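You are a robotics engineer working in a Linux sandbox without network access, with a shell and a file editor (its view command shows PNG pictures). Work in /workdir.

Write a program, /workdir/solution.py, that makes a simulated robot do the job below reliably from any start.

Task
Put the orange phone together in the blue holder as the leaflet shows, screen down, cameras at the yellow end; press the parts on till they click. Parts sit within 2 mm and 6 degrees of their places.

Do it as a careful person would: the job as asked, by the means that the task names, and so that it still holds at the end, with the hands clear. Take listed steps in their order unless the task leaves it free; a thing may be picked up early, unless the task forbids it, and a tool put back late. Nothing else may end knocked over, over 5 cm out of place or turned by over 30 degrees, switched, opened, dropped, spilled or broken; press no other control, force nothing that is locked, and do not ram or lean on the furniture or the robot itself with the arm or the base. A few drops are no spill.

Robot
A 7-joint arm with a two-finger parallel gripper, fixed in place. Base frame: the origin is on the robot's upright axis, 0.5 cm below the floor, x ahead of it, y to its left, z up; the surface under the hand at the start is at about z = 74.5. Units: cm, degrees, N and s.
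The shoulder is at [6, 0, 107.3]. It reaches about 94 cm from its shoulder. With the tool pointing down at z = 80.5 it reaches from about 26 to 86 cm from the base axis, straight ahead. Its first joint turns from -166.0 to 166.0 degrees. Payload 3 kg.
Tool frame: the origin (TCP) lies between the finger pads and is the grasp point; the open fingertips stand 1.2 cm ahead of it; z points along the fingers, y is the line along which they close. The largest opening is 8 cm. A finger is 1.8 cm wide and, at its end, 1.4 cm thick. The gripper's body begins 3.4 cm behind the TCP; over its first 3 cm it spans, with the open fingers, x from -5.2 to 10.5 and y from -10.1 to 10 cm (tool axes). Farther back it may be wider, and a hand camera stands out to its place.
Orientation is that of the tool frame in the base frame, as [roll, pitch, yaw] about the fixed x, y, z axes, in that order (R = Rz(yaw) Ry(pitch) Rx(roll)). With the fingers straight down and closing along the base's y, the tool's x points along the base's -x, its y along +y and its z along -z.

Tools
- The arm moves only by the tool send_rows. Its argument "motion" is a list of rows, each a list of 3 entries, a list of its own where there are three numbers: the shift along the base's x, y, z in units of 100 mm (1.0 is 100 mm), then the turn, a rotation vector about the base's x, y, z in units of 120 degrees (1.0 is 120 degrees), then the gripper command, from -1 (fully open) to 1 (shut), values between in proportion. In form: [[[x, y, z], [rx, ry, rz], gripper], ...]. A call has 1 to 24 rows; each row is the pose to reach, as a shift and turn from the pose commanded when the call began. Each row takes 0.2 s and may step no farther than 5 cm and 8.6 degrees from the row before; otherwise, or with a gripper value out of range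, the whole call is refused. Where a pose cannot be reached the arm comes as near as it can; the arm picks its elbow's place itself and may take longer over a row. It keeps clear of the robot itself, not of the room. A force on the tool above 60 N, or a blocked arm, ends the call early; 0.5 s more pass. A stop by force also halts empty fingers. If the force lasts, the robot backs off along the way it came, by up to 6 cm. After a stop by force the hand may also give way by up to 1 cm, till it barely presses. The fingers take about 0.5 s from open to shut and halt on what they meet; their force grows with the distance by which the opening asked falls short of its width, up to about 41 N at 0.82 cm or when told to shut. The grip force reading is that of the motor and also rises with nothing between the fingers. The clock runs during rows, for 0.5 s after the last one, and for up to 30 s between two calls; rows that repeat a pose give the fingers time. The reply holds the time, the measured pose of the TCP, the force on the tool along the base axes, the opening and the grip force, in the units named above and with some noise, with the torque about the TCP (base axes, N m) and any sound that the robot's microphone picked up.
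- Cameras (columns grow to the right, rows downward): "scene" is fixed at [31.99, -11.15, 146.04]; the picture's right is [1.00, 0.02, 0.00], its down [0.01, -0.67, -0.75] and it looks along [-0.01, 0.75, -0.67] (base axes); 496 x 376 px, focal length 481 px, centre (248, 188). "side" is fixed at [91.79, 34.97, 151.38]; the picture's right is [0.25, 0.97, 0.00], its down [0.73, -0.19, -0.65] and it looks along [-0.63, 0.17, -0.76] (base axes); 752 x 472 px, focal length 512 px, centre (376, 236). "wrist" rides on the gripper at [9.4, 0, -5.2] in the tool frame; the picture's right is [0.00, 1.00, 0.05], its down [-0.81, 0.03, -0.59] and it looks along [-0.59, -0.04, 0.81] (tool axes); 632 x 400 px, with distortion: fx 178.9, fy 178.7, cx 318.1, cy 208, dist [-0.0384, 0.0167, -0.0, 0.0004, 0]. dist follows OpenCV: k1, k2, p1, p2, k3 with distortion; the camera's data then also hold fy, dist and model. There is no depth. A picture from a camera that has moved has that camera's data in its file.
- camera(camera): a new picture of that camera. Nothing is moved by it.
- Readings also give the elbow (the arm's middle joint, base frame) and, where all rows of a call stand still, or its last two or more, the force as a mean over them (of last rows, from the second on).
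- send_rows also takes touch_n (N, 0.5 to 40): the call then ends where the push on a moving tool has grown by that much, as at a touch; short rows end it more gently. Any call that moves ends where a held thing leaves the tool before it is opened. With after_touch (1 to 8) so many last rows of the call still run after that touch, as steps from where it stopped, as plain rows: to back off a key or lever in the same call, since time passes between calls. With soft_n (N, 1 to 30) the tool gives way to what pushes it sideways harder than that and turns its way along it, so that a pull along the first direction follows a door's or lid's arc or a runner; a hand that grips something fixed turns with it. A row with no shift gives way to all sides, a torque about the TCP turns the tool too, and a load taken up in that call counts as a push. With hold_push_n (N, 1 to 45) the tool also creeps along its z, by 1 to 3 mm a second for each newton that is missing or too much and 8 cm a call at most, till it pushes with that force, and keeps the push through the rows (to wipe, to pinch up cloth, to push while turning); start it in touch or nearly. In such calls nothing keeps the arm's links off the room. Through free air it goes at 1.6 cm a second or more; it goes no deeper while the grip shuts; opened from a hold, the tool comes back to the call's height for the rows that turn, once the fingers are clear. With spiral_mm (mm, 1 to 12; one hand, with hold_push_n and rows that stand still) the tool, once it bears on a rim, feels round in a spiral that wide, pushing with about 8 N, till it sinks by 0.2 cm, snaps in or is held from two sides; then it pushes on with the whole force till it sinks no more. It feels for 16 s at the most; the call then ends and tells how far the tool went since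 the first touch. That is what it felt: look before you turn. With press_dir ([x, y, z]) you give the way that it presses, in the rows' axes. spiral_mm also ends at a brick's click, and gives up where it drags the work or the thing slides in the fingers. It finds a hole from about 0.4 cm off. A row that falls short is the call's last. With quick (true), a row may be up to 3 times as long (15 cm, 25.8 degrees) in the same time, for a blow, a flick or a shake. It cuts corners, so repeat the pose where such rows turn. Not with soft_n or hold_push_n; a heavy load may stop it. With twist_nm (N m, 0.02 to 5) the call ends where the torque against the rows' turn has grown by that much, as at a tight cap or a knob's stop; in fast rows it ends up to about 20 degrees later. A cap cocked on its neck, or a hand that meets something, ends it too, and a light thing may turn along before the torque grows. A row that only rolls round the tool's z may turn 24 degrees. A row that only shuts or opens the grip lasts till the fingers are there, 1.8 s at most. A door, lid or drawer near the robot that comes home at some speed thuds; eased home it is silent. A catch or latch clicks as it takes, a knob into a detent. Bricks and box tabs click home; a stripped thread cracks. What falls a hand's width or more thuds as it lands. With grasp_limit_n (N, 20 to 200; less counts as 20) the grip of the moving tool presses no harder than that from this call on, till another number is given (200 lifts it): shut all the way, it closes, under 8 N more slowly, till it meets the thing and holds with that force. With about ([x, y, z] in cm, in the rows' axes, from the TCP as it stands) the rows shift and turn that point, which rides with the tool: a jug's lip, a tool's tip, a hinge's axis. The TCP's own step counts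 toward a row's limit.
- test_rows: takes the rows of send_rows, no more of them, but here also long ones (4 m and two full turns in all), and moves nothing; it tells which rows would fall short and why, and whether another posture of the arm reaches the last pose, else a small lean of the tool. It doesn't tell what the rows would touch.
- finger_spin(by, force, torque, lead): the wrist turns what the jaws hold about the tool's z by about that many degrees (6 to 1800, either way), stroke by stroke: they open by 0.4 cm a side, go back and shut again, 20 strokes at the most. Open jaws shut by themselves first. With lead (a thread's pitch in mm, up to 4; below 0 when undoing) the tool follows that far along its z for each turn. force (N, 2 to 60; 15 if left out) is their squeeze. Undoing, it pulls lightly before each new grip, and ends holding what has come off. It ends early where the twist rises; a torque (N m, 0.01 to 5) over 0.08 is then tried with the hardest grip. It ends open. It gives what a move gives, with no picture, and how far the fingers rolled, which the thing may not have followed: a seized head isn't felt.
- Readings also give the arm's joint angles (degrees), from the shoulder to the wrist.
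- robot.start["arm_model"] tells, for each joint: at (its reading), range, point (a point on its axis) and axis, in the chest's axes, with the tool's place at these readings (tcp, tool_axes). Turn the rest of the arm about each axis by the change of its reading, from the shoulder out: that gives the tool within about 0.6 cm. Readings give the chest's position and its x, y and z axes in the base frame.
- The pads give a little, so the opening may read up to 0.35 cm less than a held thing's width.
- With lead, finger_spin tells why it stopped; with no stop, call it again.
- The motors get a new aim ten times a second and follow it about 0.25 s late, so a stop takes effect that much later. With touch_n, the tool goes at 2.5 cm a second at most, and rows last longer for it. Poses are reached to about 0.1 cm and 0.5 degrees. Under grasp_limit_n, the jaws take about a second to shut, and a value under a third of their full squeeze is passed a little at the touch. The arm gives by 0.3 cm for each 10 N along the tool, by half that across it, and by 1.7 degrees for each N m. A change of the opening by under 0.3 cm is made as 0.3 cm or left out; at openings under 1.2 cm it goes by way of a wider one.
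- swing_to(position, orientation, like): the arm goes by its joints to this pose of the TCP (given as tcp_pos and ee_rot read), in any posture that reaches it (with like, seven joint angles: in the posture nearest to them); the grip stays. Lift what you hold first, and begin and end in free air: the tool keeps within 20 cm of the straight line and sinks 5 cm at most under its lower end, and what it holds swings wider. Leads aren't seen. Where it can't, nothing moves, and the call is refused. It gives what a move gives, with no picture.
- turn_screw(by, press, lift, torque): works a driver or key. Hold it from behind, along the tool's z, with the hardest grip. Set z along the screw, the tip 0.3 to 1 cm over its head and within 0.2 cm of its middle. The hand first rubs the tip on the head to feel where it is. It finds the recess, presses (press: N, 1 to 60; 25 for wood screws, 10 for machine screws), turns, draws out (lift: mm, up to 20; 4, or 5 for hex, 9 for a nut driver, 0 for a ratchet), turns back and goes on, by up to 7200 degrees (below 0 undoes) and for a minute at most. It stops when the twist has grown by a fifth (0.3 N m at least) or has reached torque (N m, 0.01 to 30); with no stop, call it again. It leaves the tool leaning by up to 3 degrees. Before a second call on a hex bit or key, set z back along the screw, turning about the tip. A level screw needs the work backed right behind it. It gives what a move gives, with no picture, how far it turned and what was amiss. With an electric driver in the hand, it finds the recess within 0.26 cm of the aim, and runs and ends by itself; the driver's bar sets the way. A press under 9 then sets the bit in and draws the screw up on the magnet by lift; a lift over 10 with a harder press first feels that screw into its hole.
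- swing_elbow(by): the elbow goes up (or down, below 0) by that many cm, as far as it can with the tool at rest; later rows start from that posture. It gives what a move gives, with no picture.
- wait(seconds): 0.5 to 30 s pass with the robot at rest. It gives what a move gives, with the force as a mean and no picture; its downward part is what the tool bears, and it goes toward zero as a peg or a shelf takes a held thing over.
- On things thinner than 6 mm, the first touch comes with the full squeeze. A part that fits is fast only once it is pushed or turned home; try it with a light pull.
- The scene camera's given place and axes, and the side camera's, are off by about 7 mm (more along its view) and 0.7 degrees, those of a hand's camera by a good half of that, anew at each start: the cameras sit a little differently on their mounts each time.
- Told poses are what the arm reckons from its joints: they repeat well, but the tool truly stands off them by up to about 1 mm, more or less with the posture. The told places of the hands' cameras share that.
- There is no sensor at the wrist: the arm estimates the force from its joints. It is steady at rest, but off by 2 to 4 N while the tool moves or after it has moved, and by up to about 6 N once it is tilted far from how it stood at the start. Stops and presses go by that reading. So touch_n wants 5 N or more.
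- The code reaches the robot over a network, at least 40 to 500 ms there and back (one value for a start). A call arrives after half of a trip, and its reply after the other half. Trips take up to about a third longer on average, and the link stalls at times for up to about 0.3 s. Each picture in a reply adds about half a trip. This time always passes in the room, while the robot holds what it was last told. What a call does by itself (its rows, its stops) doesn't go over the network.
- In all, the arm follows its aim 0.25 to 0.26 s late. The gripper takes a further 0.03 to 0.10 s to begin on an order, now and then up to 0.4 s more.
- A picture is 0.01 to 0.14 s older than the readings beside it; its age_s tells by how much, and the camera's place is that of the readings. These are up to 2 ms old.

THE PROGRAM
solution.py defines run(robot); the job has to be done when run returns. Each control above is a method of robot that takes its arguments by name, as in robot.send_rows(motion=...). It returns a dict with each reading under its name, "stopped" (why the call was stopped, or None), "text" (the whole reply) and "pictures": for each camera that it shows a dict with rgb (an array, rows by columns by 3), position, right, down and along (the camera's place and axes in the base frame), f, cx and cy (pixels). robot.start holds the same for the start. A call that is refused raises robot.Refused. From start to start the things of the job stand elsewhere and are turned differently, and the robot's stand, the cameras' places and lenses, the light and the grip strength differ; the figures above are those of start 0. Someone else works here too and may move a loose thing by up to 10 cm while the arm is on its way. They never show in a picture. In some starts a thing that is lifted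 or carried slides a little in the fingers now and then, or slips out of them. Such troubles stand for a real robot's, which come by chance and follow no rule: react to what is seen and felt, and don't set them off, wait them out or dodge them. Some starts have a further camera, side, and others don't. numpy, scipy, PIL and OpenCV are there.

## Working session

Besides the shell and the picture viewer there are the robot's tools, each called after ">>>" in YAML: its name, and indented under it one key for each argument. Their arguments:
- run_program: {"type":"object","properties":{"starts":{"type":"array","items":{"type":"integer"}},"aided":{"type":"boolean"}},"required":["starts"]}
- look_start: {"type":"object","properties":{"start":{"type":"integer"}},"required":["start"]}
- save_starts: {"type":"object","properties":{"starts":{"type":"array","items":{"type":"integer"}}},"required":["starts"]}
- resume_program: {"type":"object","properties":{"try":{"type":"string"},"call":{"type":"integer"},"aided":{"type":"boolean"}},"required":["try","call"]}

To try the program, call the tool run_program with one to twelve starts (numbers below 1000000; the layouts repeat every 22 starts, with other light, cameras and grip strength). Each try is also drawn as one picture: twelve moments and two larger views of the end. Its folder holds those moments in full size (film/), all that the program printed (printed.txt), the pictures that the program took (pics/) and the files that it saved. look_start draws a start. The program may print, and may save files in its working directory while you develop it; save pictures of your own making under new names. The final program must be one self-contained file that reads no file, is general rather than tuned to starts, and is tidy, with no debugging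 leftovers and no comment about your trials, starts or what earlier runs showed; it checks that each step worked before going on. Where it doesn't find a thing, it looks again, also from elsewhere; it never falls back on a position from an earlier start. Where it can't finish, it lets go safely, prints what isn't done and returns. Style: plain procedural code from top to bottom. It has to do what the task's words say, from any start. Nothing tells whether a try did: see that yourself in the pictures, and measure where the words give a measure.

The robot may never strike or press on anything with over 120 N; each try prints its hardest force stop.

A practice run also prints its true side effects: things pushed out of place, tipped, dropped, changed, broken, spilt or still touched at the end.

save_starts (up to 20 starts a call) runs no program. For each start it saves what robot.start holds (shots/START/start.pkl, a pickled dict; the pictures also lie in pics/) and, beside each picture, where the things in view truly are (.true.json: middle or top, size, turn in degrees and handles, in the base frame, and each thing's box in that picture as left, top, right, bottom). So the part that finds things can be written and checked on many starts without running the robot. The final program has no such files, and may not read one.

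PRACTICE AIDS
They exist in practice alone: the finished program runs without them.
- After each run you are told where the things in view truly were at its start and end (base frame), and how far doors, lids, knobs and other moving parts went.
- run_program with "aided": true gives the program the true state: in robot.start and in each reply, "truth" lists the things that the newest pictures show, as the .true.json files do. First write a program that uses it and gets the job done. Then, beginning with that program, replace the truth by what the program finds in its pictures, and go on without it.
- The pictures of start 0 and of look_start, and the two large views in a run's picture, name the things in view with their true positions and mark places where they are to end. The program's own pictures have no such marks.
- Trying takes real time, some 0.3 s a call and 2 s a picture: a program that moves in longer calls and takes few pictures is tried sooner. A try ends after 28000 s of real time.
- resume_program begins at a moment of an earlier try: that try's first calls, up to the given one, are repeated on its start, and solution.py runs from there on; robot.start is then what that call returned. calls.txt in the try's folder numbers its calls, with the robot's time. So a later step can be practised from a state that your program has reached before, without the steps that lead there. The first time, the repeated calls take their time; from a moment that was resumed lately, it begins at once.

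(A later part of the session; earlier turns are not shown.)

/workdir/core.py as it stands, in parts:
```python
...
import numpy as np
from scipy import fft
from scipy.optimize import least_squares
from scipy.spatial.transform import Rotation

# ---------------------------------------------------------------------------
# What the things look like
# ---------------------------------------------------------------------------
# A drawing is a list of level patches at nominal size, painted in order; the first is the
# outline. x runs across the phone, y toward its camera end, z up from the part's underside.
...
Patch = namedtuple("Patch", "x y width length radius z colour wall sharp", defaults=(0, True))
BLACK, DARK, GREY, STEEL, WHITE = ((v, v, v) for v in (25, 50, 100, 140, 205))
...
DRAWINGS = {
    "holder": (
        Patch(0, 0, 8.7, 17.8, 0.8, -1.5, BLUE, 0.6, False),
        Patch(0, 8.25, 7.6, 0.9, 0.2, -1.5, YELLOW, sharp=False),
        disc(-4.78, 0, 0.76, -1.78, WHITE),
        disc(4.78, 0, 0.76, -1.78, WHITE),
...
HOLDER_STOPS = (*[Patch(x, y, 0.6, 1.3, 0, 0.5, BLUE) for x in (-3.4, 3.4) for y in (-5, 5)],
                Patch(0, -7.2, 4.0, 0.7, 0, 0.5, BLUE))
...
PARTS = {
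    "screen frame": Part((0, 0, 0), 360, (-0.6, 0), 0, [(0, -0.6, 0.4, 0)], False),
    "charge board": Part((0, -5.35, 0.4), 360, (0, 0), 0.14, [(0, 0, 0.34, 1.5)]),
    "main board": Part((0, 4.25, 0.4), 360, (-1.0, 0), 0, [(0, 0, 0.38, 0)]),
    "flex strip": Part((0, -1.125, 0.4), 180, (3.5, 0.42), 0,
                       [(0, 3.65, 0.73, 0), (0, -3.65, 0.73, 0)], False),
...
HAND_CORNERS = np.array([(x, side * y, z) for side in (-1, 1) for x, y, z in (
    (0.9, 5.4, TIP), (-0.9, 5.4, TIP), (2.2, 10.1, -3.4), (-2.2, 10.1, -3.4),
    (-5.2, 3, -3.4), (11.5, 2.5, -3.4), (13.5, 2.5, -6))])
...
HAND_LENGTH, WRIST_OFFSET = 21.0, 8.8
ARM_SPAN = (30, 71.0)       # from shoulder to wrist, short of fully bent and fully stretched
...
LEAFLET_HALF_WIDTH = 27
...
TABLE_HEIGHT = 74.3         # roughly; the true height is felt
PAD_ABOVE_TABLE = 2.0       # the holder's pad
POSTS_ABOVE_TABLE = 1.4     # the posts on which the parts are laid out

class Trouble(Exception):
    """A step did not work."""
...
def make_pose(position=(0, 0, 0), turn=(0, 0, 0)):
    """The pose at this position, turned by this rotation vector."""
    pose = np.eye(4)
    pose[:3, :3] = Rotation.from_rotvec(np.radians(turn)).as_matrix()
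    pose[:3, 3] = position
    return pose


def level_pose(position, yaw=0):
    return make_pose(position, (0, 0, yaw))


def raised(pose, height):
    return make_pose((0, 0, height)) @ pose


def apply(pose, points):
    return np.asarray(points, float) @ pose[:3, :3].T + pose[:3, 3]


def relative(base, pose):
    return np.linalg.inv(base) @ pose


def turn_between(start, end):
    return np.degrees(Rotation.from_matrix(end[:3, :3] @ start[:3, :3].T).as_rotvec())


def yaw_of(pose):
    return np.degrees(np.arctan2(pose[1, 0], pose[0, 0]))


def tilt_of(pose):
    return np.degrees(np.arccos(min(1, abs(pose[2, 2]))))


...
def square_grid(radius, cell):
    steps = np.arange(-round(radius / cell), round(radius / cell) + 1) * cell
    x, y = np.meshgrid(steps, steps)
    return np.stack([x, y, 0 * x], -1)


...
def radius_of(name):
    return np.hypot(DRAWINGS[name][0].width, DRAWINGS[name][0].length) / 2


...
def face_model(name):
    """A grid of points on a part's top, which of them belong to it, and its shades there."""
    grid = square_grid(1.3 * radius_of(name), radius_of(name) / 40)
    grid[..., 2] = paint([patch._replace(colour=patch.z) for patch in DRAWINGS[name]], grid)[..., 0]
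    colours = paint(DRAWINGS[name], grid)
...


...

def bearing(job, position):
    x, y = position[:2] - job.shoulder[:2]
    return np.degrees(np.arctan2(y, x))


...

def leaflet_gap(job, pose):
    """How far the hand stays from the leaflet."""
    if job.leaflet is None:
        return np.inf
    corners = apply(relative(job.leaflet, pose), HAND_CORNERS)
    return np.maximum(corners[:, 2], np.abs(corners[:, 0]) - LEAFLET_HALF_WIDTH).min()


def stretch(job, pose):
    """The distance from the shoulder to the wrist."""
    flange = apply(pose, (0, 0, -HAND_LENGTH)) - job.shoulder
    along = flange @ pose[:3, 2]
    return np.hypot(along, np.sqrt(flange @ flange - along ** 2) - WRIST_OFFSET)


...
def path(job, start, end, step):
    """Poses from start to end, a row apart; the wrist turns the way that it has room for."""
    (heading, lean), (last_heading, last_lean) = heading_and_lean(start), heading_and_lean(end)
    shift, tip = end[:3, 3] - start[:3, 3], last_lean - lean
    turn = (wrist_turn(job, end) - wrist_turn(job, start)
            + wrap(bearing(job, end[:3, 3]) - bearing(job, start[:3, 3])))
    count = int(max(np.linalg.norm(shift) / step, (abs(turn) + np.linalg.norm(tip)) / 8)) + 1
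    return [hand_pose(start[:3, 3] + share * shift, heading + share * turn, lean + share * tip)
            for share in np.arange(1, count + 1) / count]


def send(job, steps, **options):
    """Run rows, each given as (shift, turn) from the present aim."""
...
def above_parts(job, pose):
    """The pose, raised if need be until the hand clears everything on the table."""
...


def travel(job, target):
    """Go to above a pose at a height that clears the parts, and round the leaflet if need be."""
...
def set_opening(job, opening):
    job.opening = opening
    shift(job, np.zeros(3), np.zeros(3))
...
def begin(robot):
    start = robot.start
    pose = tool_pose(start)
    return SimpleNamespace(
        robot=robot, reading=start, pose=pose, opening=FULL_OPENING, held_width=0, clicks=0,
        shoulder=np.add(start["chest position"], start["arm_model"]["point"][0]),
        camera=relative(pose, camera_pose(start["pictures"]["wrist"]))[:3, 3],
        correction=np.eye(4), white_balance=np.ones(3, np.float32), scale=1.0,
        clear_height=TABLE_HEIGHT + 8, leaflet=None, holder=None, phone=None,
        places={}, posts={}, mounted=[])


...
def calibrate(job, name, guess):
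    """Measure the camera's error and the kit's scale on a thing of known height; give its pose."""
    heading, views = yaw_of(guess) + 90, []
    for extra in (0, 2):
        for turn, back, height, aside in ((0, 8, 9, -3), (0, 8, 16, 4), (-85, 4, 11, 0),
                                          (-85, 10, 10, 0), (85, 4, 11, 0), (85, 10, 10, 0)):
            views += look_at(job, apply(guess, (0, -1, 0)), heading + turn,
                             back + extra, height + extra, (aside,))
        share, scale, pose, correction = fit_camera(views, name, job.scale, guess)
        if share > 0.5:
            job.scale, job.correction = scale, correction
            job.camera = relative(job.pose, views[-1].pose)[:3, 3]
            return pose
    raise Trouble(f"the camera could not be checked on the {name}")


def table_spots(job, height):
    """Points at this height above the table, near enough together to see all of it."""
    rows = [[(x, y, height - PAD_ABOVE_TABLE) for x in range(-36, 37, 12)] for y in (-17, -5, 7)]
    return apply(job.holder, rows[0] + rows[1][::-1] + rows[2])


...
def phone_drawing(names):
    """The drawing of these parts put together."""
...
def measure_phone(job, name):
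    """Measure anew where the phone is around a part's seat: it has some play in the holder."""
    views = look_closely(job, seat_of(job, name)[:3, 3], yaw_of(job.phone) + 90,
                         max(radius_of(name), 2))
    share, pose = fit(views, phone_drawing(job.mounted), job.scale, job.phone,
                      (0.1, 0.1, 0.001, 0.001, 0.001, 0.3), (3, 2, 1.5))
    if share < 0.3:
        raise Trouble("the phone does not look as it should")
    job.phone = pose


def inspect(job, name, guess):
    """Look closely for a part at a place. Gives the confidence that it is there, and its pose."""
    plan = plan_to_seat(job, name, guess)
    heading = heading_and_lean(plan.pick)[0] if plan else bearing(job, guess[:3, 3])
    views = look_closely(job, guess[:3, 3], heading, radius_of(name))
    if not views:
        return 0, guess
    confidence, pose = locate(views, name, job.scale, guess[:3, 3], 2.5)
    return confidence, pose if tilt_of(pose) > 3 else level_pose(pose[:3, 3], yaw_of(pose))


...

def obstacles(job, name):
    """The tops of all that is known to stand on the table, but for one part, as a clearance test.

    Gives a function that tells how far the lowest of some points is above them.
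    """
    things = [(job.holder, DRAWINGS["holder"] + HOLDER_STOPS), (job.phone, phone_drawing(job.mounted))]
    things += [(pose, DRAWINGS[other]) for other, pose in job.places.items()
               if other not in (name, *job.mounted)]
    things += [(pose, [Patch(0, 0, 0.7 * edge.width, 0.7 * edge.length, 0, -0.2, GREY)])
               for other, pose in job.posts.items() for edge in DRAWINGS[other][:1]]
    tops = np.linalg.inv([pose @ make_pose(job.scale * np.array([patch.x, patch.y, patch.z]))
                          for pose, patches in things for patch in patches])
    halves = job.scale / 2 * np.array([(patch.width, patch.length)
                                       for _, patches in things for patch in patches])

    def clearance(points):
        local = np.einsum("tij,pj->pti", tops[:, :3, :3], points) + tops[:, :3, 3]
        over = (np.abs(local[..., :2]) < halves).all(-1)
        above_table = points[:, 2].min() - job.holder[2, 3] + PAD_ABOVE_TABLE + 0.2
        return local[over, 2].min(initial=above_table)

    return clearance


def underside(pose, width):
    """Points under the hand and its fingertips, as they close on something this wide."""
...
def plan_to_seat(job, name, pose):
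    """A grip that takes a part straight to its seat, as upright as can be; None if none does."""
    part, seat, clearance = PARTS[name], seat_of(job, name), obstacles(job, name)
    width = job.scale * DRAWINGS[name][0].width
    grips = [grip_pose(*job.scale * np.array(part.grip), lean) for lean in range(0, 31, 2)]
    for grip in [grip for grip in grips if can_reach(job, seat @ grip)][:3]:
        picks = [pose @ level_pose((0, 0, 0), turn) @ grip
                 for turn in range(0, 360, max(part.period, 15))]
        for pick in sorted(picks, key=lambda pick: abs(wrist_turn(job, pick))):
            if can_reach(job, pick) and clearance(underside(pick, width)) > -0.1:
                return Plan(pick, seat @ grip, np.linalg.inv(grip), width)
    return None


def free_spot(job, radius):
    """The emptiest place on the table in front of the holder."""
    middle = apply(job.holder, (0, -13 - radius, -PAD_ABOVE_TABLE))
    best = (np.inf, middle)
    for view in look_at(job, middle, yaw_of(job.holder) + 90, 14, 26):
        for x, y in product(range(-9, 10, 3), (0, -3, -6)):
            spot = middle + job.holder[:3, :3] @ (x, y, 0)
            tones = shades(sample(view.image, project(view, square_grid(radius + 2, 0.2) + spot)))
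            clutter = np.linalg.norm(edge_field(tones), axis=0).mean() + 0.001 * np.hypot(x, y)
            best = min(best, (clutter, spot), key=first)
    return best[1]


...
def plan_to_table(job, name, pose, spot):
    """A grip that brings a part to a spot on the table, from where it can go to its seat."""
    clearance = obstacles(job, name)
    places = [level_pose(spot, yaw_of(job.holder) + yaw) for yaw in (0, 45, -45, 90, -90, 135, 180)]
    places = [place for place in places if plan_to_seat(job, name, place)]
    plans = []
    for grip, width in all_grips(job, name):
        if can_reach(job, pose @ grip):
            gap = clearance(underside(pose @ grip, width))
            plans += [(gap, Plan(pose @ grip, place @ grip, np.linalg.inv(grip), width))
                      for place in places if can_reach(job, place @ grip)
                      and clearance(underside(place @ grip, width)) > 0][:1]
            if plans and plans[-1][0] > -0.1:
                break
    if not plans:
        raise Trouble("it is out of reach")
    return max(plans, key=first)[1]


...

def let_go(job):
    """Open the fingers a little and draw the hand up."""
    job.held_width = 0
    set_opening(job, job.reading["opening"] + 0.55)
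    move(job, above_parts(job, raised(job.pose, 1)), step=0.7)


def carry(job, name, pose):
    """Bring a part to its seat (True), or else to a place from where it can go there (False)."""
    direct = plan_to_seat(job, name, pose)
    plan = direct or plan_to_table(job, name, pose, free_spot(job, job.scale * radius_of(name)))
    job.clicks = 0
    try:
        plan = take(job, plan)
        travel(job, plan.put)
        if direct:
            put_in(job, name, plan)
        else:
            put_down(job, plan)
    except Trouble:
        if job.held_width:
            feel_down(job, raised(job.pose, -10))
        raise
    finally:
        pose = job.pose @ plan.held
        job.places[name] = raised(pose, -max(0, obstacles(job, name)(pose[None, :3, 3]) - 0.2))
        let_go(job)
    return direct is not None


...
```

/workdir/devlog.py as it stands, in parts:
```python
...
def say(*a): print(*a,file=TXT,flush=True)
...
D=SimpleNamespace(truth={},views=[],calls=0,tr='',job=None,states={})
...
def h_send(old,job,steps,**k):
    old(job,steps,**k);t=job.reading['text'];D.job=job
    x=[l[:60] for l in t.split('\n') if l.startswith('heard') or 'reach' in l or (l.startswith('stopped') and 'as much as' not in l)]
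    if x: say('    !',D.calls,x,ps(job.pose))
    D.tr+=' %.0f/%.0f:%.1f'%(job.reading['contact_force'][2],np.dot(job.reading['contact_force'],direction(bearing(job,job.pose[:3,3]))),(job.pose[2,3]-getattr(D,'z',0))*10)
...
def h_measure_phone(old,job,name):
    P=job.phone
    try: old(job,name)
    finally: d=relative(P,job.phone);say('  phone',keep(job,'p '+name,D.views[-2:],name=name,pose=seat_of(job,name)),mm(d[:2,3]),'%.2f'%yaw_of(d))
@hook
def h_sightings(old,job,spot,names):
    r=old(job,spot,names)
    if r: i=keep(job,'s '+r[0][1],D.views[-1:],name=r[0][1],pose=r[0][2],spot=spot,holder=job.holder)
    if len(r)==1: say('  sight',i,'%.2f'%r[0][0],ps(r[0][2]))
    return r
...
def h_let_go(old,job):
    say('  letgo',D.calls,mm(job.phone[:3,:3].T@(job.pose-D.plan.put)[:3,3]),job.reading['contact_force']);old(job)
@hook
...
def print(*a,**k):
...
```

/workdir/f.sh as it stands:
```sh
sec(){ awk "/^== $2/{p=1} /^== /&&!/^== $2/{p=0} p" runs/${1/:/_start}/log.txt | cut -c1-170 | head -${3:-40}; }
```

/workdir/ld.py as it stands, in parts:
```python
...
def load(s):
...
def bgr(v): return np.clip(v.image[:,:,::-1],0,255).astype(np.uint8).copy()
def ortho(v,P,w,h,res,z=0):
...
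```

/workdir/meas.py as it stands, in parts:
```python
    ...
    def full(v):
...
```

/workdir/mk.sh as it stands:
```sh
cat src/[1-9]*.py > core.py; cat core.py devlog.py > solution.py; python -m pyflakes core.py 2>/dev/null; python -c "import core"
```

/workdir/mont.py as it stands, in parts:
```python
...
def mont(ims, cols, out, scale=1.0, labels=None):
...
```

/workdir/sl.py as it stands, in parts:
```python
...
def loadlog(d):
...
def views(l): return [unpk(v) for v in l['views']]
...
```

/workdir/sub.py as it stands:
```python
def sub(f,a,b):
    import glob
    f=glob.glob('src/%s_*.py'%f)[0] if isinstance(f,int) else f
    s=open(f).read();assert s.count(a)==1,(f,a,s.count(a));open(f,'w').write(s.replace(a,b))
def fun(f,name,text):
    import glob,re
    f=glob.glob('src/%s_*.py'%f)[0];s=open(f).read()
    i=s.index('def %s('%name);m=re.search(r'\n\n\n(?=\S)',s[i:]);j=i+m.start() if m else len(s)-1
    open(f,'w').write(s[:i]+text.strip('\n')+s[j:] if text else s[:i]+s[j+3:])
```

>>> resume_program:
  try: "023_start13"
  call: 166
  aided: true

```text
start 13: the program ran to its end; ended at 271 s after 7 calls; force stops 0; side effects: ph frame is still touched; picture: runs/024_start13/film.png
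truly, at the start (base frame, cm): screen frame middle [31.8, 69.0, 75.7], turned 11.0 degrees; orange flex strip middle [52.7, 46.4, 75.6], turned -28.0 degrees; green main board middle [50.1, 53.6, 75.4], turned 155.0 degrees; blue charge board middle [45.2, 45.6, 75.5], turned -27.0 degrees; black earpiece middle [59.7, 48.8, 75.5], turned -28.0 degrees; silver memory module middle [64.4, 46.3, 75.4], turned -28.0 degrees; copper heat spreader middle [68.6, 43.7, 75.4], turned 142.0 degrees; large black camera middle [57.2, 44.0, 75.6], turned -28.0 degrees; small gold camera middle [63.9, 34.6, 75.6], turned -38.0 degrees; round vibration motor middle [61.7, 41.4, 75.5], turned -31.0 degrees; white loudspeaker middle [55.2, 39.4, 75.5], turned 146.0 degrees; yellow-edged battery middle [23.4, 78.4, 75.6], turned -25.0 degrees; charging coil middle [19.8, 69.4, 75.5], turned -40.0 degrees; orange back shell middle [11.4, 76.1, 75.6], turned -13.0 degrees; lens cover middle [59.1, 36.8, 75.5], turned -44.0 degrees; round fingerprint reader middle [66.4, 39.2, 75.5], turned 126.0 degrees
truly, at the end (base frame, cm): screen frame middle [43.0, 63.5, 78.9], turned -50.0 degrees; orange flex strip middle [52.7, 46.4, 75.6], turned -28.0 degrees; green main board middle [46.3, 66.3, 79.2], turned -50.0 degrees; blue charge board middle [38.8, 59.9, 79.2], turned -50.0 degrees; black earpiece middle [59.7, 48.8, 75.5], turned -28.0 degrees; silver memory module middle [64.4, 46.3, 75.4], turned -28.0 degrees; copper heat spreader middle [68.6, 43.7, 75.4], turned 142.0 degrees; large black camera middle [57.2, 44.0, 75.6], turned -28.0 degrees; small gold camera middle [63.9, 34.6, 75.6], turned -38.0 degrees; round vibration motor middle [61.7, 41.4, 75.5], turned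 -31.0 degrees; white loudspeaker middle [55.2, 39.4, 75.5], turned 146.0 degrees; yellow-edged battery middle [23.4, 78.4, 75.6], turned -25.0 degrees; charging coil middle [19.8, 69.4, 75.5], turned -40.0 degrees; orange back shell middle [11.4, 76.1, 75.6], turned -13.0 degrees; lens cover middle [59.1, 36.8, 75.5], turned -44.0 degrees; round fingerprint reader middle [66.4, 39.2, 75.5], turned 126.0 degrees
```

```bash
cd /workdir && cat runs/024*/log.txt; python - <<'E'
from mont import *;import glob
f=sorted(glob.glob('runs/024*/pics/*wrist.png'))[-4:];mont([cv2.imread(x)[120:330,160:480] for x in f],2,'v/a.png',2)
E
```

```text
t: 266.8
tcp_pos: [44.7, 65.08, 77.57]
ee_rot: [-179.8, 0.0, -139.8]
contact_force: [-2.0, -1.3, 3.6]
moment: [0.03, -0.25, -0.03]
opening: 5.46
grasp_force: 27.9
joint angles: [59.4, 60.9, -0.1, 67.2, -0.2, 52.0, 19.2]
elbow: [22.09, 27.21, 115.49]
joints allow a turn about the tool's z of: [110.0, -250.0]
chest position: [-0.0, 0.0, 107.3]
chest axes: [[1.0, 0.0, 0.0], [0.0, 1.0, 0.0], [0.0, 0.0, 1.0]]
start (44.70 65.08 77.57) -139.8 5.46 27.9 [-2.0, -1.3, 3.6]  T[45.5, 65.7] -50/0 z[76.4, 76.8]  T[42.2, 62.8] -50/0 z[75.9, 76.7]
t: 268.3
tcp_pos: [44.66, 65.04, 77.37]
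ee_rot: [-179.7, 0.0, -139.8]
contact_force: [-2.0, 0.2, 0.0]
mean force: [-2.09, -0.05, 0.75]
moment: [-0.08, -0.22, 0.01]
opening: 6.08
grasp_force: 18.0
joint angles: [59.4, 61.0, -0.1, 67.2, -0.2, 51.9, 19.3]
elbow: [22.12, 27.21, 115.39]
joints allow a turn about the tool's z of: [110.0, -250.0]
chest position: [-0.0, 0.0, 107.3]
chest axes: [[1.0, 0.0, 0.0], [0.0, 1.0, 0.0], [0.0, 0.0, 1.0]]
opened (44.66 65.04 77.37) -139.8 6.08 18.0 [-2.0, 0.2, 0.0]  T[45.5, 65.7] -50/1 z[76.5, 76.9]  T[42.2, 62.8] -50/1 z[75.9, 76.9]
up (44.71 65.06 79.95) -139.9 6.08 17.5 [-1.7, -0.4, -2.4]  T[45.5, 65.7] -50/0 z[79.1, 79.5]  T[42.2, 62.8] -50/0 z[78.6, 79.4]
shut (45.47 65.69 79.89) -139.9 6.05 27.1 [-2.4, -1.1, -1.3]  T[46.3, 66.3] -50/0 z[79.0, 79.4]  T[43.0, 63.5] -50/0 z[78.5, 79.4]
cpu 0.362201597
```

View /workdir/v/a.png

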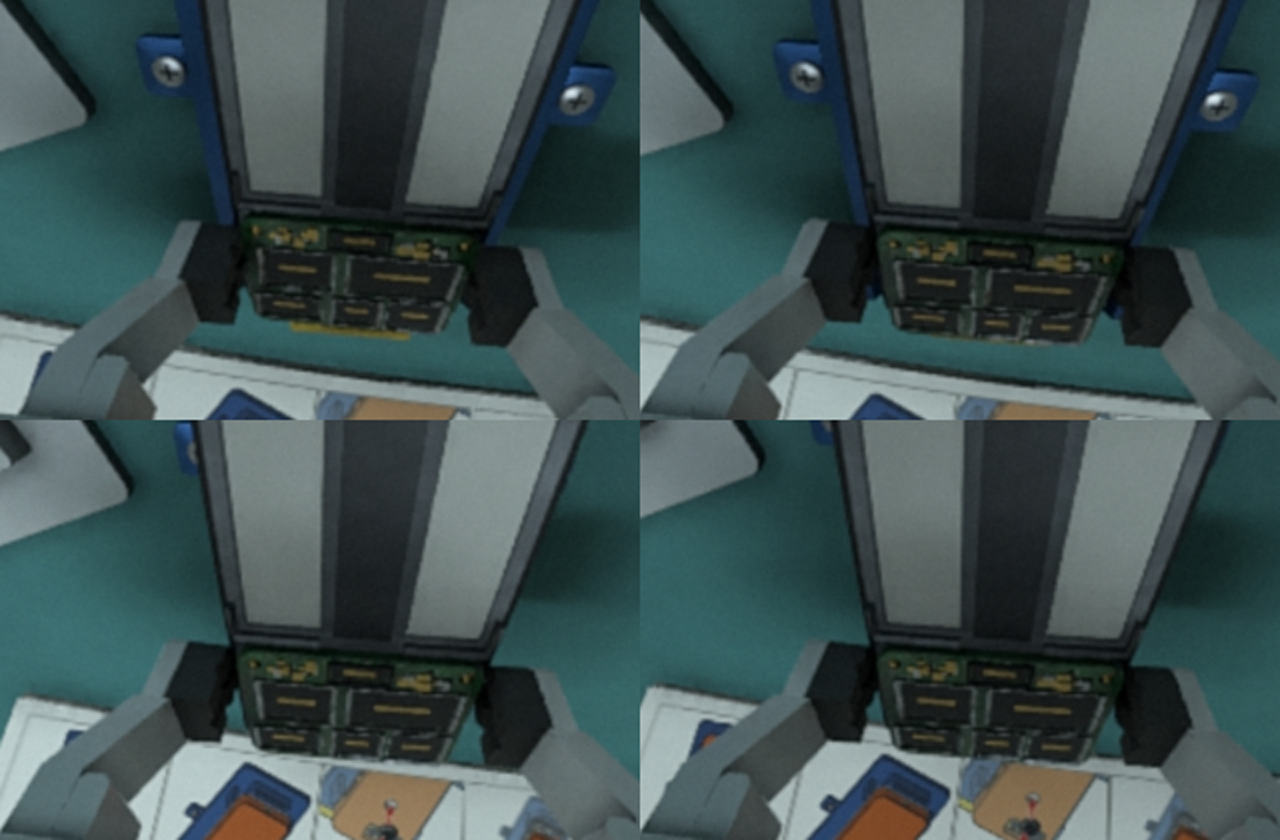

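```bash
cd /workdir && . ./f.sh; sec 023:15 battery 40; sec 023:15 main 14; sec 023:10 memory 14; python - <<'E'
from sl import *
L=loadlog('023:15');I=[i for i,l in enumerate(L) if 'battery' in l['tag']];print([(i,L[i]['tag'][0]) for i in I])
for i in I[:5]: print(i,[(n,t['centre'],t['yaw'],t['tilt']) for n,t in L[i]['truth'].items() if 'coil' in n or 'batt' in n])
ims=[bgr(views(L[i])[0]) for i in I[1:5]]
mont(ims,2,'v/a.png',1,I[1:5])
E
```

```text
== battery call 560 t 973.0
  phone 64 -0.0 -0.1 0.08
  loc 65 0.76 (22.21 80.14 74.69) -43.7 tilt 0.4   T[22.2, 80.0] -44/0 z[74.8, 75.4]
  take 577 off -0.2 -0.4 0.5 open 5.21/5.37 lean 6 wrist -33
  letgo 579 -147.4 77.4 45.9 [0.2, -0.8, -0.7]
  ** 581 battery: it is not in the fingers; trying again
  phone 66 -0.1 -0.0 -0.04
  loc 67 0.35 (23.79 72.03 74.50) -41.7 tilt 1.2   T[23.6, 73.2] -43/0 z[73.8, 74.3]
  sight 68 0.51 (27.01 77.17 74.14) 145.3
  loc 69 0.48 (27.04 77.61 73.73) 137.4 tilt 0.2   T[23.6, 73.2] -43/0 z[73.8, 74.3]
  loc 70 0.47 (27.24 77.42 73.78) 137.2 tilt 0.5   T[23.6, 73.2] -43/0 z[73.8, 74.3]
  sight 71 0.45 (15.67 76.07 74.17) 57.9
  sight 72 0.48 (27.15 77.43 74.17) 146.0
  loc 73 0.47 (27.34 77.34 73.75) 137.2 tilt 0.8   T[23.6, 73.2] -43/0 z[73.8, 74.3]
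  loc 74 0.47 (27.23 77.44 73.82) 137.2 tilt 0.3   T[23.6, 73.2] -43/0 z[73.8, 74.3]
  sight 75 0.37 (20.15 67.09 74.22) -33.7
  sight 76 0.47 (19.20 82.60 74.16) 57.5
  loc 77 0.35 (19.40 83.46 73.64) 57.7 tilt 0.3   T[23.6, 73.2] -43/0 z[73.8, 74.3]
  sight 78 0.41 (28.96 76.00 74.23) 146.3
  sight 79 0.46 (26.70 77.86 74.18) 142.2
  loc 80 0.47 (27.03 77.64 73.68) 137.2 tilt 0.0   T[23.6, 73.2] -43/0 z[73.8, 74.3]
  loc 81 0.48 (27.03 77.63 73.70) 137.3 tilt 0.1   T[23.6, 73.2] -43/0 z[73.8, 74.3]
  sight 82 0.41 (48.51 88.70 74.16) -171.2
  sight 83 0.37 (55.53 84.27 74.17) -165.0
  sight 84 0.29 (40.01 88.17 74.16) -61.8
  sight 85 0.29 (45.88 49.59 74.19) -125.7
  sight 86 0.39 (15.26 85.93 74.27) -122.9
  sight 87 0.32 (46.13 49.85 74.17) -123.2
  sight 88 0.36 (19.98 82.89 74.18) 56.8
  sight 89 0.37 (64.27 69.66 74.17) 27.0
  sight 90 0.27 (43.92 42.83 74.16) 147.4
  sight 91 0.19 (51.64 45.93 74.16) 53.8
  sight 92 0.26 (58.80 66.41 74.20) -151.6
  sight 93 0.28 (46.85 40.75 74.14) 147.2
  sight 94 0.23 (59.45 33.90 74.16) -33.0
  sight 95 0.34 (66.02 43.74 74.16) 147.0
  LOST battery  T[23.6, 73.2] -43/0 z[73.8, 74.3]
  ** 659 Not done: lost. Missing: battery, charging coil, back shell, fingerprint reader, lens cover
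cpu 148.947427836
== main board call 146 t 279.2
  phone 28 0.0 -0.9 -0.32
  loc 29 0.82 (46.88 54.98 74.73) 120.0 tilt 0.6   T[46.8, 55.0] 120/0 z[74.7, 75.1]
  take 162 off -0.4 -0.5 0.2 open 5.42/5.58 lean 0 wrist 157
  letgo 167 0.2 0.4 -2.8 [-1.9, -1.3, 0.6]
  phone 30 0.1 -0.0 -0.04
  loc 31 0.76 (30.64 53.49 72.90) -46.2 tilt 0.2   T[30.4, 53.4] -46/0 z[73.2, 73.5]
  take 183 off -0.0 0.4 2.8 open 6.60/5.58 lean 33 wrist -21
  letgo 183 90.3 33.6 -2.9 [-2.6, -2.8, 4.2]
  ** 185 main board: the fingers met something beside it; trying again
  phone 32 -0.0 0.1 -0.07
  loc 33 0.77 (30.64 53.48 72.90) -46.2 tilt 0.2   T[30.4, 53.4] -46/0 z[73.2, 73.5]
  take 199 off 0.0 0.3 2.7 open 6.60/5.58 lean 33 wrist -21
  letgo 199 90.3 33.6 -2.9 [-0.7, -2.2, 3.2]
== memory module call 284 t 441.3
  phone 41 -0.1 0.2 0.14
  loc 42 0.81 (78.76 33.36 75.10) 151.5 tilt 0.3   T[78.8, 33.4] -29/0 z[75.0, 75.4]
  take 300 off -0.1 -0.2 -0.0 open 1.48/1.61 lean 4 wrist 37
  letgo 301 281.1 61.0 1.9 [-1.4, 0.1, -0.4]
  ** 303 memory module: it is not in the fingers; trying again
  phone 43 -0.0 -0.1 -0.02
  loc 44 0.76 (78.45 33.56 75.04) 151.3 tilt 0.2   T[78.5, 33.6] -29/0 z[75.0, 75.4]
  take 318 off 0.7 -0.4 -0.3 open 1.48/1.61 lean 4 wrist 36
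  hand 45  | 0.97 y0.2 r-0.2 | 0.97 y-0.5 r-0.8 (57.10 52.32 78.41) -53.7  T[57.1, 52.4] -54/1 z[78.4, 78.8]
  letgo 325 -0.2 0.6 1.3 [-0.9, 0.3, 5.0]
  touch 331 0.7 lean 0
    ! 337 ['heard: snap'] (57.17 52.35 77.90) -143.7
  push 338  8/-1:0.3 15/0:0.1 23/0:-0.1 29/-1:-0.4 36/-1:-0.6 40/-1:-0.9 1/-1:0.1 | xy 0.1 -0.7
[(64, 'p'), (65, 'l'), (66, 'p'), (67, 'l'), (68, 's'), (69, 'l'), (70, 'l'), (71, 's'), (72, 's'), (73, 'l'), (74, 'l'), (75, 's'), (76, 's'), (77, 'l'), (78, 's'), (79, 's'), (80, 'l'), (81, 'l'), (82, 's'), (83, 's'), (84, 's'), (85, 's'), (86, 's'), (87, 's'), (88, 's'), (89, 's'), (90, 's'), (91, 's'), (92, 's'), (93, 's'), (94, 's'), (95, 's')]
64 [('yellow-edged battery', [22.2, 80.0, 75.1], -44.0, 0), ('charging coil', [17.1, 71.6, 75.0], -9.0, 0)]
65 [('yellow-edged battery', [22.2, 80.0, 75.1], -44.0, 0), ('charging coil', [17.1, 71.6, 75.0], -9.0, 0)]
66 [('yellow-edged battery', [23.6, 73.2, 74.1], -43.0, 0), ('charging coil', [20.9, 75.2, 74.8], -91.0, 175)]
67 [('yellow-edged battery', [23.6, 73.2, 74.1], -43.0, 0), ('charging coil', [20.9, 75.2, 74.8], -91.0, 175)]
68 [('yellow-edged battery', [23.6, 73.2, 74.1], -43.0, 0), ('charging coil', [20.9, 75.2, 74.8], -91.0, 175)]
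```

View /workdir/v/a.png

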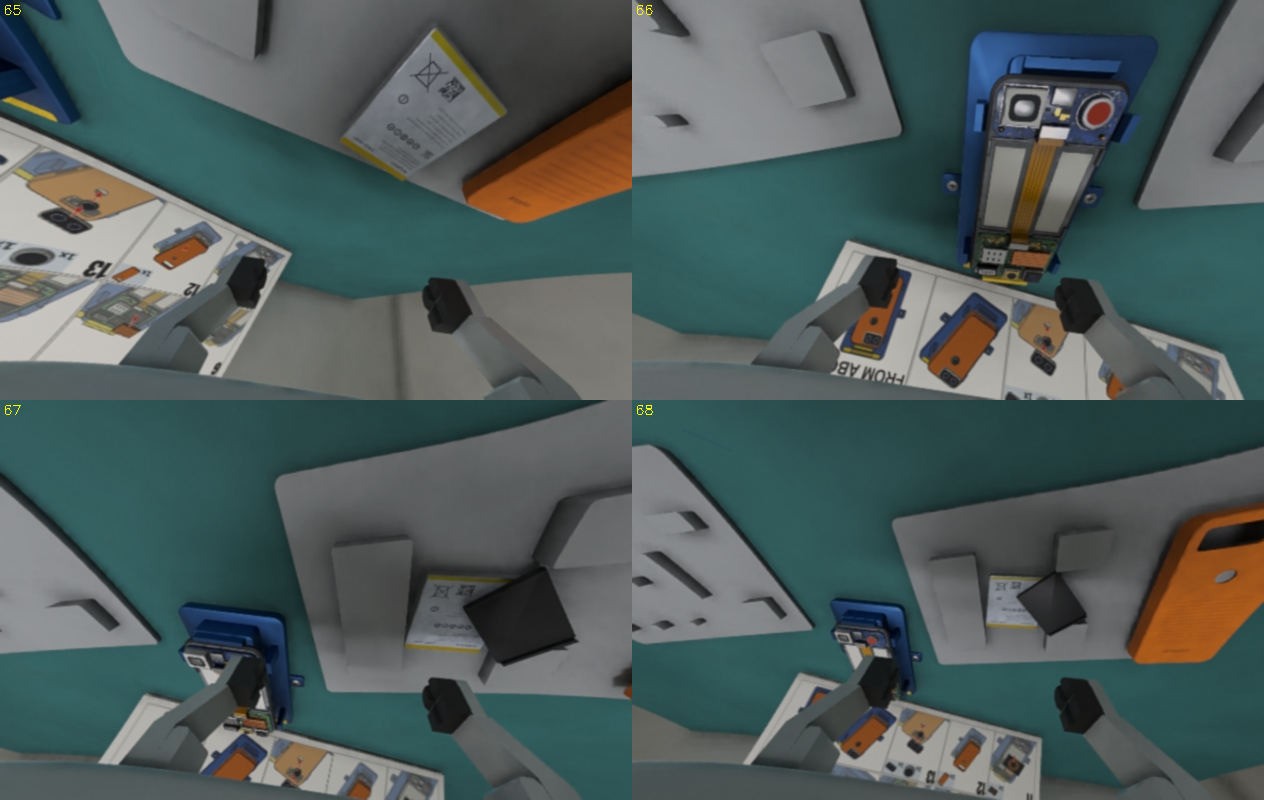

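```bash
cd /workdir && . ./f.sh; python - <<'E'
from sl import *
import json
for s in (0,6,9,11,12,15):
    L=loadlog('023:%d'%s);S=pickle.load(open('runs/023_start%d/states.pkl'%s,'rb'));j=pickle.loads(S['main board'][1]);H=j['holder'][2,3];sc=j['scale']
    z=sorted({l['truth'][n]['foot_top_z'][0] for l in L for n in l['truth'] if 'main board' in n})
    r={n:l['truth'][n] for l in L for n in l['truth'] if 'rest' in n or 'holder' in n}
    print(s,'%.3f'%sc,'%.2f'%H,z[:2],[(n[:6],t['foot_top_z'],t.get('size')) for n,t in r.items()])
print(r)
E
sec 023:11 screen 8; grep -h "letgo" -B1 -A1 runs/02[01]_*/log.txt | grep -B2 "not in the fingers" | cut -c1-100
```

```text
0 1.060 76.89 [74.5, 76.0] []
6 1.015 76.69 [76.1, 77.0] []
9 1.071 75.85 [73.5, 75.0] []
11 1.072 76.07 [73.6, 75.3] []
12 0.982 75.62 [73.4, 75.0] []
15 1.032 75.46 [73.2, 74.7] []
{}
== screen frame call 71 t 143.6
  loc 22 0.86 (76.09 10.53 75.55) -63.1 tilt 1.0   T[76.1, 10.5] -63/0 z[75.3, 76.2]
  take 84 off 0.4 -0.4 0.5 open 6.32/6.52 lean 0 wrist 18
  letgo 86 264.7 16.4 26.4 [-0.7, 0.5, 1.0]
  ** 88 screen frame: it is not in the fingers; trying again
  loc 23 0.28 (73.63 15.12 74.86) -59.4 tilt 0.4   T[73.3, 14.8] -64/5 z[75.3, 77.0]
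  sight 24 0.72 (74.09 15.08 75.05) -64.2
  loc 25 0.84 (73.38 14.89 75.87) -64.1 tilt 4.0   T[73.3, 14.8] -64/5 z[75.3, 77.0]
  take 128 off 0.6 0.1 0.3 open 4.90/4.90 lean 0 wrist 167
  letgo 129 144.8 -114.0 5.8 [-1.0, 1.5, 0.8]
  ** 131 charge board: it is not in the fingers; trying again
--
  take 425 off -0.2 0.7 1.3 open 1.00/2.18 lean 0 wrist 1
  letgo 425 372.1 -91.6 -8.6 [0.3, 0.3, 5.1]
  ** 427 heat spreader: it is not in the fingers; trying again
--
  take 469 off 0.3 0.1 -0.3 open 1.35/1.46 lean 0 wrist 12
  letgo 471 63.1 3.4 19.4 [0.4, 1.8, 0.0]
  ** 473 loudspeaker: it is not in the fingers; trying again
```

```bash
cd /workdir && python - <<'E'
from sl import *
L=loadlog('023:15');S=pickle.load(open('runs/023_start15/states.pkl','rb'));j=SimpleNamespace(**pickle.loads(S['battery'][1]))
ims=[]
for i,c,w,h in ((92,(52.9,45.3),34,24),(94,(52.9,45.3),34,24),(71,(19,76),34,24),(90,(52.9,45.3),34,24)):
    v=views(L[i])[0];ims.append(ortho(v,level_pose((*c,74.8),-33),w,h,.055))
mont(ims,2,'v/a.png',1)
E
```

```text
(no output)
```

View /workdir/v/a.png

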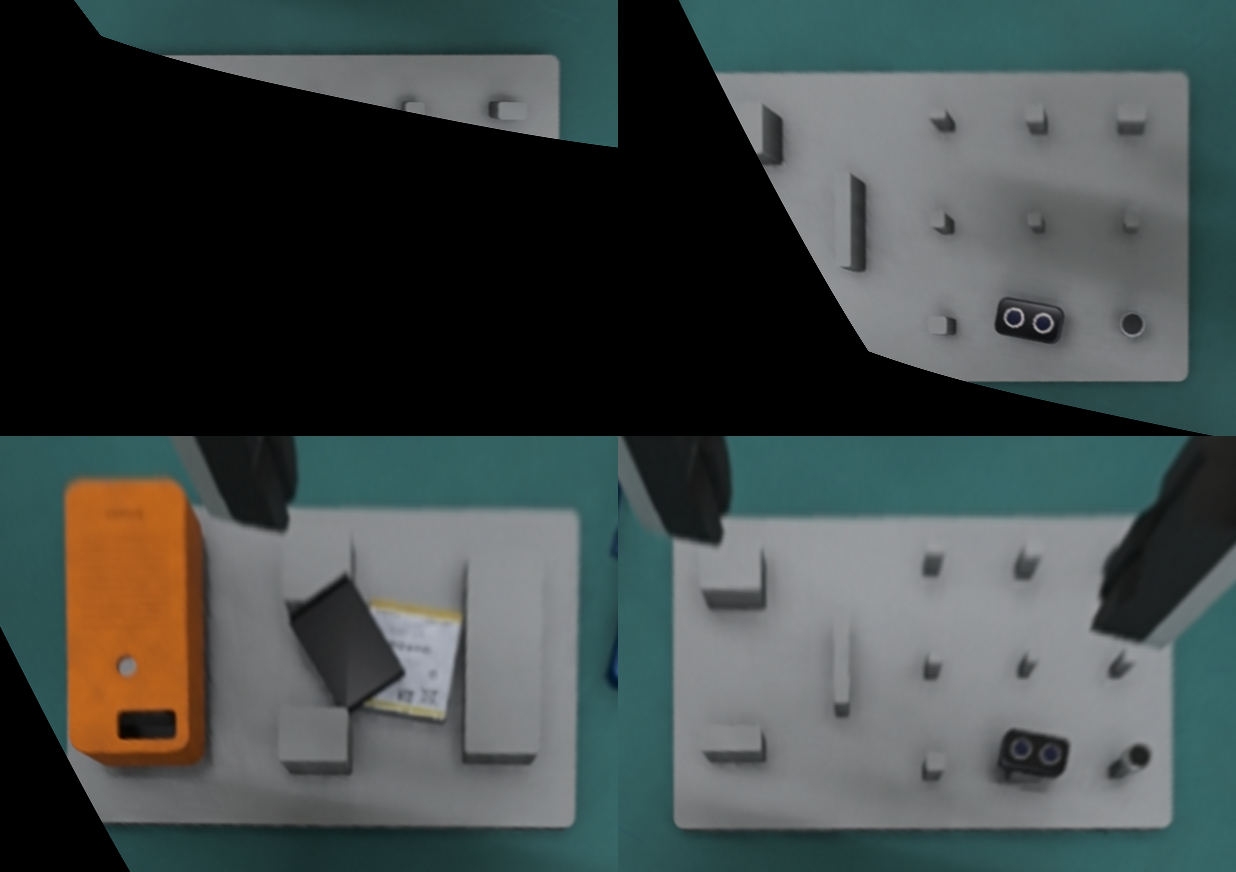

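```bash
cd /workdir && cp -r src src_v1 && python - <<'E'
from sub import *
sub(2,'''PAD_ABOVE_TABLE = 2.0       # the holder's pad
POSTS_ABOVE_TABLE = 1.4     # the posts on which the parts are laid out''','''PAD_ABOVE_TABLE = 2.24      # the holder's pad
POSTS_ABOVE_TABLE = 1.55    # the posts on which the parts are laid out''')
sub(1,'from scipy import fft\n','from scipy import fft, ndimage\n')
fun(3,'apply','''def apply(pose, points):
    return np.asarray(points, float) @ pose[:3, :3].T + pose[:3, 3]''')
fun(5,'bearing','''def bearing(job, position):
    offset = position - job.shoulder
    return np.degrees(np.arctan2(offset[..., 1], offset[..., 0]))''')
fun(5,'leaflet_gap','''def leaflet_gap(job, pose):
    """How far the hand stays from the leaflet; for one pose or an array of them."""
    if job.leaflet is None:
        return np.inf
    local = relative(job.leaflet, pose)
    x, _, z = np.moveaxis(local[..., :3, :3] @ HAND_CORNERS.T + local[..., :3, 3:], -2, 0)
    return np.maximum(z, np.abs(x) - LEAFLET_HALF_WIDTH).min(-1)''')
fun(5,'stretch','''def stretch(job, pose):
    """The distance from the shoulder to the wrist; for one pose or an array of them."""
    axis = pose[..., :3, 2]
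    flange = pose[..., :3, 3] - HAND_LENGTH * axis - job.shoulder
    across = np.linalg.norm(np.cross(flange, axis), axis=-1)
    return np.hypot((flange * axis).sum(-1), across - WRIST_OFFSET)''')
sub(5,'np.linalg.norm(tip)) / 8)) + 1','np.linalg.norm(tip)) / 7.5)) + 1')
fun(5,'move','''def follow(job, poses, **options):
    """Go through these poses, a row for each. False if something stopped the hand."""
    for start in range(0, len(poses), 20):
        send(job, [(pose[:3, 3] - job.pose[:3, 3], turn_between(job.pose, pose))
                   for pose in path(job, job.pose, poses[start], 4) + poses[start + 1:start + 20]],
             **options)
        if job.reading["stopped"] or "out of reach" in job.reading["text"]:
            return False
    return True


def move(job, target, step=3.0, rest=0, **options):
    """Go straight to a pose. False if something stopped the hand."""
    return follow(job, path(job, job.pose, target, step) + [target] * rest, **options)''')
sub(6,'clear_height=TABLE_HEIGHT + 8, leaflet=None,','table=TABLE_HEIGHT, clear_height=TABLE_HEIGHT + 8, leaflet=None,')
sub(6,'''            job.camera = relative(''','''            job.table = job.holder[2, 3] - scale * PAD_ABOVE_TABLE
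            job.camera = relative(''')
sub(6,'''    rows = [[(x, y, height - PAD_ABOVE_TABLE) for x''','''    z = job.scale * (height - PAD_ABOVE_TABLE)
    rows = [[(x, y, z) for x''')
sub(7,'''    if share < 0.3:
        raise Trouble("the phone does not look as it should")
    job.phone = pose''','''    if share > 0.3:
        job.phone = pose''')
sub(7,'''    return confidence, pose if tilt_of(pose) > 3''','''    pose[2, 3] = max(pose[2, 3], job.table)
    return confidence, pose if tilt_of(pose) > 3''')
fun(7,'obstacles','''def fixtures(job):
    """The holder with the phone in it, and the posts: a pose and a drawing for each."""
    posts = [(pose, [Patch(0, 0, 0.65 * edge.width, 0.75 * edge.length, 0, -0.2, GREY)])
             for name, pose in job.posts.items() for edge in DRAWINGS[name][:1]]
    return [(job.holder, DRAWINGS["holder"] + HOLDER_STOPS),
            (job.phone, phone_drawing(job.mounted)), *posts]


def other_parts(job, name):
    """The loose parts but for this one: a pose and a drawing for each."""
    return [(pose, DRAWINGS[other]) for other, pose in job.places.items()
            if other not in (name, *job.mounted)]


def relief(job, things, margin=0):
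    """A function that tells how high points are above these things, or else above the table."""
    tops = np.linalg.inv(np.reshape(
        [pose @ make_pose(job.scale * np.array([patch.x, patch.y, patch.z]))
         for pose, patches in things for patch in patches], (-1, 4, 4)))
    halves = margin + job.scale / 2 * np.reshape(
        [(patch.width, patch.length) for _, patches in things for patch in patches], (-1, 2))

    def heights(points):
        local = np.tensordot(points, tops[:, :3, :3], (-1, -1)) + tops[:, :3, 3]
        over = (np.abs(local[..., :2]) < halves).all(-1)
        return np.minimum(local[..., 2].min(-1, where=over, initial=np.inf),
                          points[..., 2] - job.table)

    return heights


def obstacles(job, name, margin=0):
    """The relief of all that is known to stand on the table, but for one part."""
    return relief(job, fixtures(job) + other_parts(job, name), margin)''')
sub(7,'clearance(underside(pick, width)) > -0.1','clearance(underside(pick, width)).min() > -0.1')
sub(7,'gap = clearance(underside(pose @ grip, width))','gap = clearance(underside(pose @ grip, width)).min()')
sub(7,'clearance(underside(place @ grip, width)) > 0]','clearance(underside(place @ grip, width)).min() > -0.1]')
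sub(7,'(0, -13 - radius, -PAD_ABOVE_TABLE))','(0, -13 - radius, -job.scale * PAD_ABOVE_TABLE))')
sub(7,'obstacles(job, name)(pose[None, :3, 3])','obstacles(job, name)(pose[:3, 3])')
sub(7,'''

# ---------------------------------------------------------------------------
# Handling a part''','''

def footprint(job, name):
    """Points all over a part's underside."""
    grid, inside, _ = face_model(name)
    step = max(round(12 / radius_of(name)), 1)
    return job.scale * grid[::step, ::step][inside[::step, ::step] > 0] * (1, 1, 0)


def swung_to(job, pose, points):
    """The hand's poses over these points, if it goes there without turning its wrist."""
    turns = bearing(job, points) - bearing(job, pose[:3, 3])
    poses = np.tile(pose, (len(points), 1, 1))
    poses[:, :3, :3] = Rotation.from_euler("z", turns[:, None], True).as_matrix() @ pose[:3, :3]
    poses[:, :2, 3] = points[:, :2]
    return poses


def summed_risk(risk, start):
    """For each cell of a map the least risk that adds up on a way there from the start cell."""
    total = np.full(risk.shape, np.inf)
    total.flat[start] = 0
    cross = cv2.getStructuringElement(cv2.MORPH_CROSS, (3, 3))
    for _ in range(2 * len(risk)):
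        total = np.minimum.reduce([total, cv2.erode(total, cross) + risk,
                                   cv2.erode(total, None) + 1.41 * risk])
    return total


def way_back(total, cell):
    """The cells that lead from one cell to the start of a map of summed risk."""
    neighbours = np.add.outer(len(total) * np.arange(-1, 2), np.arange(-1, 2)).ravel()
    cells = [cell]
    while total.flat[cells[-1]] > 0:
        cells.append(min((cells[-1] + neighbours) % total.size, key=total.item))
    return cells


def safest_route(job, name, plan):
    """Hand poses that carry a part low, and round the other things rather than over them.

    The hand goes out to a free spot, turns there, and goes on to where it puts the part.
    """
    cell, held = 0.5, apply(plan.held, footprint(job, name))
    grid = square_grid(35, cell) + (*(plan.pick + plan.put)[:2, 3] / 2, job.table + 0.3)
    danger = (6.0 * (relief(job, fixtures(job), 0.7)(grid) < 0)
              + 20.0 * (relief(job, other_parts(job, name), 0.7)(grid) < 0))
    danger += cv2.GaussianBlur(danger, (0, 0), 2)
    points, risks = grid.reshape(-1, 3), []
    for pose in [plan.pick] + path(job, plan.pick, plan.put, np.inf):
        shadow = np.zeros((61, 61), np.uint8)
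        columns, rows, _ = 30 + np.int32(np.round(pose[:3, :3] @ held.T / cell))
        shadow[rows, columns] = 1
        poses = swung_to(job, pose, points)
        barred = (np.maximum(1.5 - leaflet_gap(job, poses), 0)
                  + np.abs(stretch(job, poses) - np.clip(stretch(job, poses), *ARM_SPAN)))
        risks.append(1 + cv2.dilate(danger, shadow) + 300 * barred.reshape(danger.shape))
    ends = plan.pick, plan.put
    totals = [summed_risk(risk, np.linalg.norm(points - end[:3, 3], axis=1).argmin())
              for risk, end in zip((risks[0], risks[-1]), ends)]
    turning_spot = (sum(totals) + sum(risks)).argmin()
    out, back = ([end, *swung_to(job, end, points[way_back(total, turning_spot)[::3][::-1]])]
                 for total, end in zip(totals, ends))
    poses = out + path(job, out[-1], back[-1], 3) + back[-2::-1]
    heights, levels = obstacles(job, name, 0.7), []
    for pose in poses:
        lowest = np.concatenate([underside(pose, plan.width), apply(pose, held)])
        levels.append(pose[2, 3] + max(0.8 - heights(lowest).min(),
                                       job.table + 2.9 - lowest[:, 2].min()))
    levels = ndimage.grey_dilation(levels, structure=(-6, -4, -2, 0, 0, 0, 0, 0, -2, -4, -6))
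    return [raised(pose, level - pose[2, 3]) for pose, level in zip(poses, levels)]


# ---------------------------------------------------------------------------
# Handling a part''')
sub(7,'''        travel(job, plan.put)
''','''        route = safest_route(job, name, plan)
        if not follow(job, path(job, job.pose, route[0], 0.7) + route + route[-1:]):
            raise Trouble("the hand was stopped on its way")
''')
fun(7,'let_go','''def let_go(job):
    """Open the fingers bit by bit until they pinch nothing, and draw the hand up."""
    job.held_width = 0
    for _ in range(3):
        set_opening(job, 1.15 * job.reading["opening"] + 0.38)
        if job.reading["grasp_force"] < 6:
            break
    move(job, above_parts(job, raised(job.pose, 1)), step=0.7)''')
sub('devlog.py',"job.reading['contact_force']);old(job)","job.reading['contact_force']);D.gf=[];old(job);say('   gf',D.gf)")
sub('devlog.py',"D.job=job\n    x=","D.job=job;D.gf=getattr(D,'gf',[])[-4:]+[(job.reading['opening'],job.reading['grasp_force'])]\n    x=")
sub('devlog.py',"@hook\ndef h_sightings","@hook\ndef h_fit(old,*a):\n    r=old(*a);D.share=r[0];return r\n@hook\ndef h_sightings")
sub('devlog.py',"'%.2f'%yaw_of(d))","'%.2f'%yaw_of(d),'share %.2f'%D.share)")
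E
sh mk.sh; cat > t12.py <<'E'
from ld import *
import time,sys
ims=[]
for s in map(int,sys.argv[1:]):
    S=pickle.load(open('runs/023_start%d/states.pkl'%s,'rb'));im=None
    for k,n in enumerate(PARTS):
        if n not in S: break
        j=SimpleNamespace(**pickle.loads(S[n][1]));j.table=j.holder[2,3]-2.24*j.scale
        if im is None:
            G=apply(j.holder,square_grid(40,.125));h=G[...,2]-obstacles(j,'')(G)-j.table;im=cv2.cvtColor(np.uint8(h*50+30),8)
        px=lambda p:np.int32((apply(np.linalg.inv(j.holder),p)[:,:2]+40)*8)
        p=plan_to_seat(j,n,j.places[n]) or plan_to_table(j,n,j.places[n],apply(j.holder,(0,-13-radius_of(n),-2.24*j.scale)))
        t=time.time();r=safest_route(j,n,p);P=np.array(r)
        if s==int(sys.argv[1]): print(n,len(r),'%.1fs'%(time.time()-t),'z %.1f %.1f'%(P[:,2,3].min()-j.table-1.2,P[:,2,3].max()-j.table-1.2),'end %.1f'%(P[-1,2,3]-p.put[2,3]),'gap %.1f str %.1f step %.1f'%(leaflet_gap(j,P).min(),stretch(j,P).max(),np.linalg.norm(np.diff(P[:,:3,3],axis=0),axis=1).max()),'%.1f'%max(np.linalg.norm(turn_between(a,b)) for a,b in zip(r,r[1:])))
        cv2.polylines(im,[px(P[:,:3,3])],False,cv2.cvtColor(np.uint8([[[k*47%180,255,255]]]),cv2.COLOR_HSV2BGR)[0,0].tolist(),1,cv2.LINE_AA)
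    ims.append(im[60:480][::-1])
mont(ims,2,'v/a.png')
E
python t12.py 6 10 12 20
```

```text
screen frame 12 0.2s z 2.9 3.6 end 1.3 gap 7.1 str 70.8 step 2.1 1.4
charge board 19 0.2s z 2.9 3.7 end 1.0 gap 11.2 str 66.2 step 2.1 7.3
main board 14 0.1s z 3.1 3.9 end 1.0 gap 4.8 str 70.3 step 2.1 3.2
flex strip 21 0.1s z 3.5 4.4 end 1.1 gap 1.9 str 70.8 step 2.1 5.3
earpiece 24 0.2s z 3.3 4.1 end 0.9 gap 2.9 str 70.5 step 2.1 5.0
memory module 24 0.2s z 3.2 4.5 end 1.3 gap 3.1 str 70.5 step 2.3 5.9
heat spreader 27 0.1s z 3.1 4.4 end 1.3 gap 2.9 str 70.7 step 2.2 5.3
large camera 52 0.2s z 3.3 4.4 end 1.1 gap 2.7 str 70.7 step 2.1 5.0
small camera 29 0.2s z 3.3 4.6 end 1.3 gap 3.3 str 70.3 step 2.2 5.0
loudspeaker 22 0.1s z 3.1 4.4 end 1.3 gap 12.1 str 65.0 step 2.1 6.9
vibration motor 39 0.2s z 3.1 4.4 end 1.3 gap 11.6 str 65.9 step 2.1 4.9
battery 47 0.4s z 3.2 3.9 end 2.9 gap 11.1 str 70.4 step 2.1 6.2
charging coil 25 0.2s z 2.9 4.3 end 1.2 gap 7.9 str 70.2 step 2.3 5.1
back shell 41 0.2s z 3.0 3.0 end 2.9 gap 24.1 str 70.6 step 2.1 6.6
fingerprint reader 22 0.1s z 3.2 4.8 end 0.9 gap 5.8 str 70.8 step 2.2 6.3
lens cover 45 0.2s z 3.3 4.9 end 0.9 gap 3.0 str 70.8 step 2.6 5.2
```

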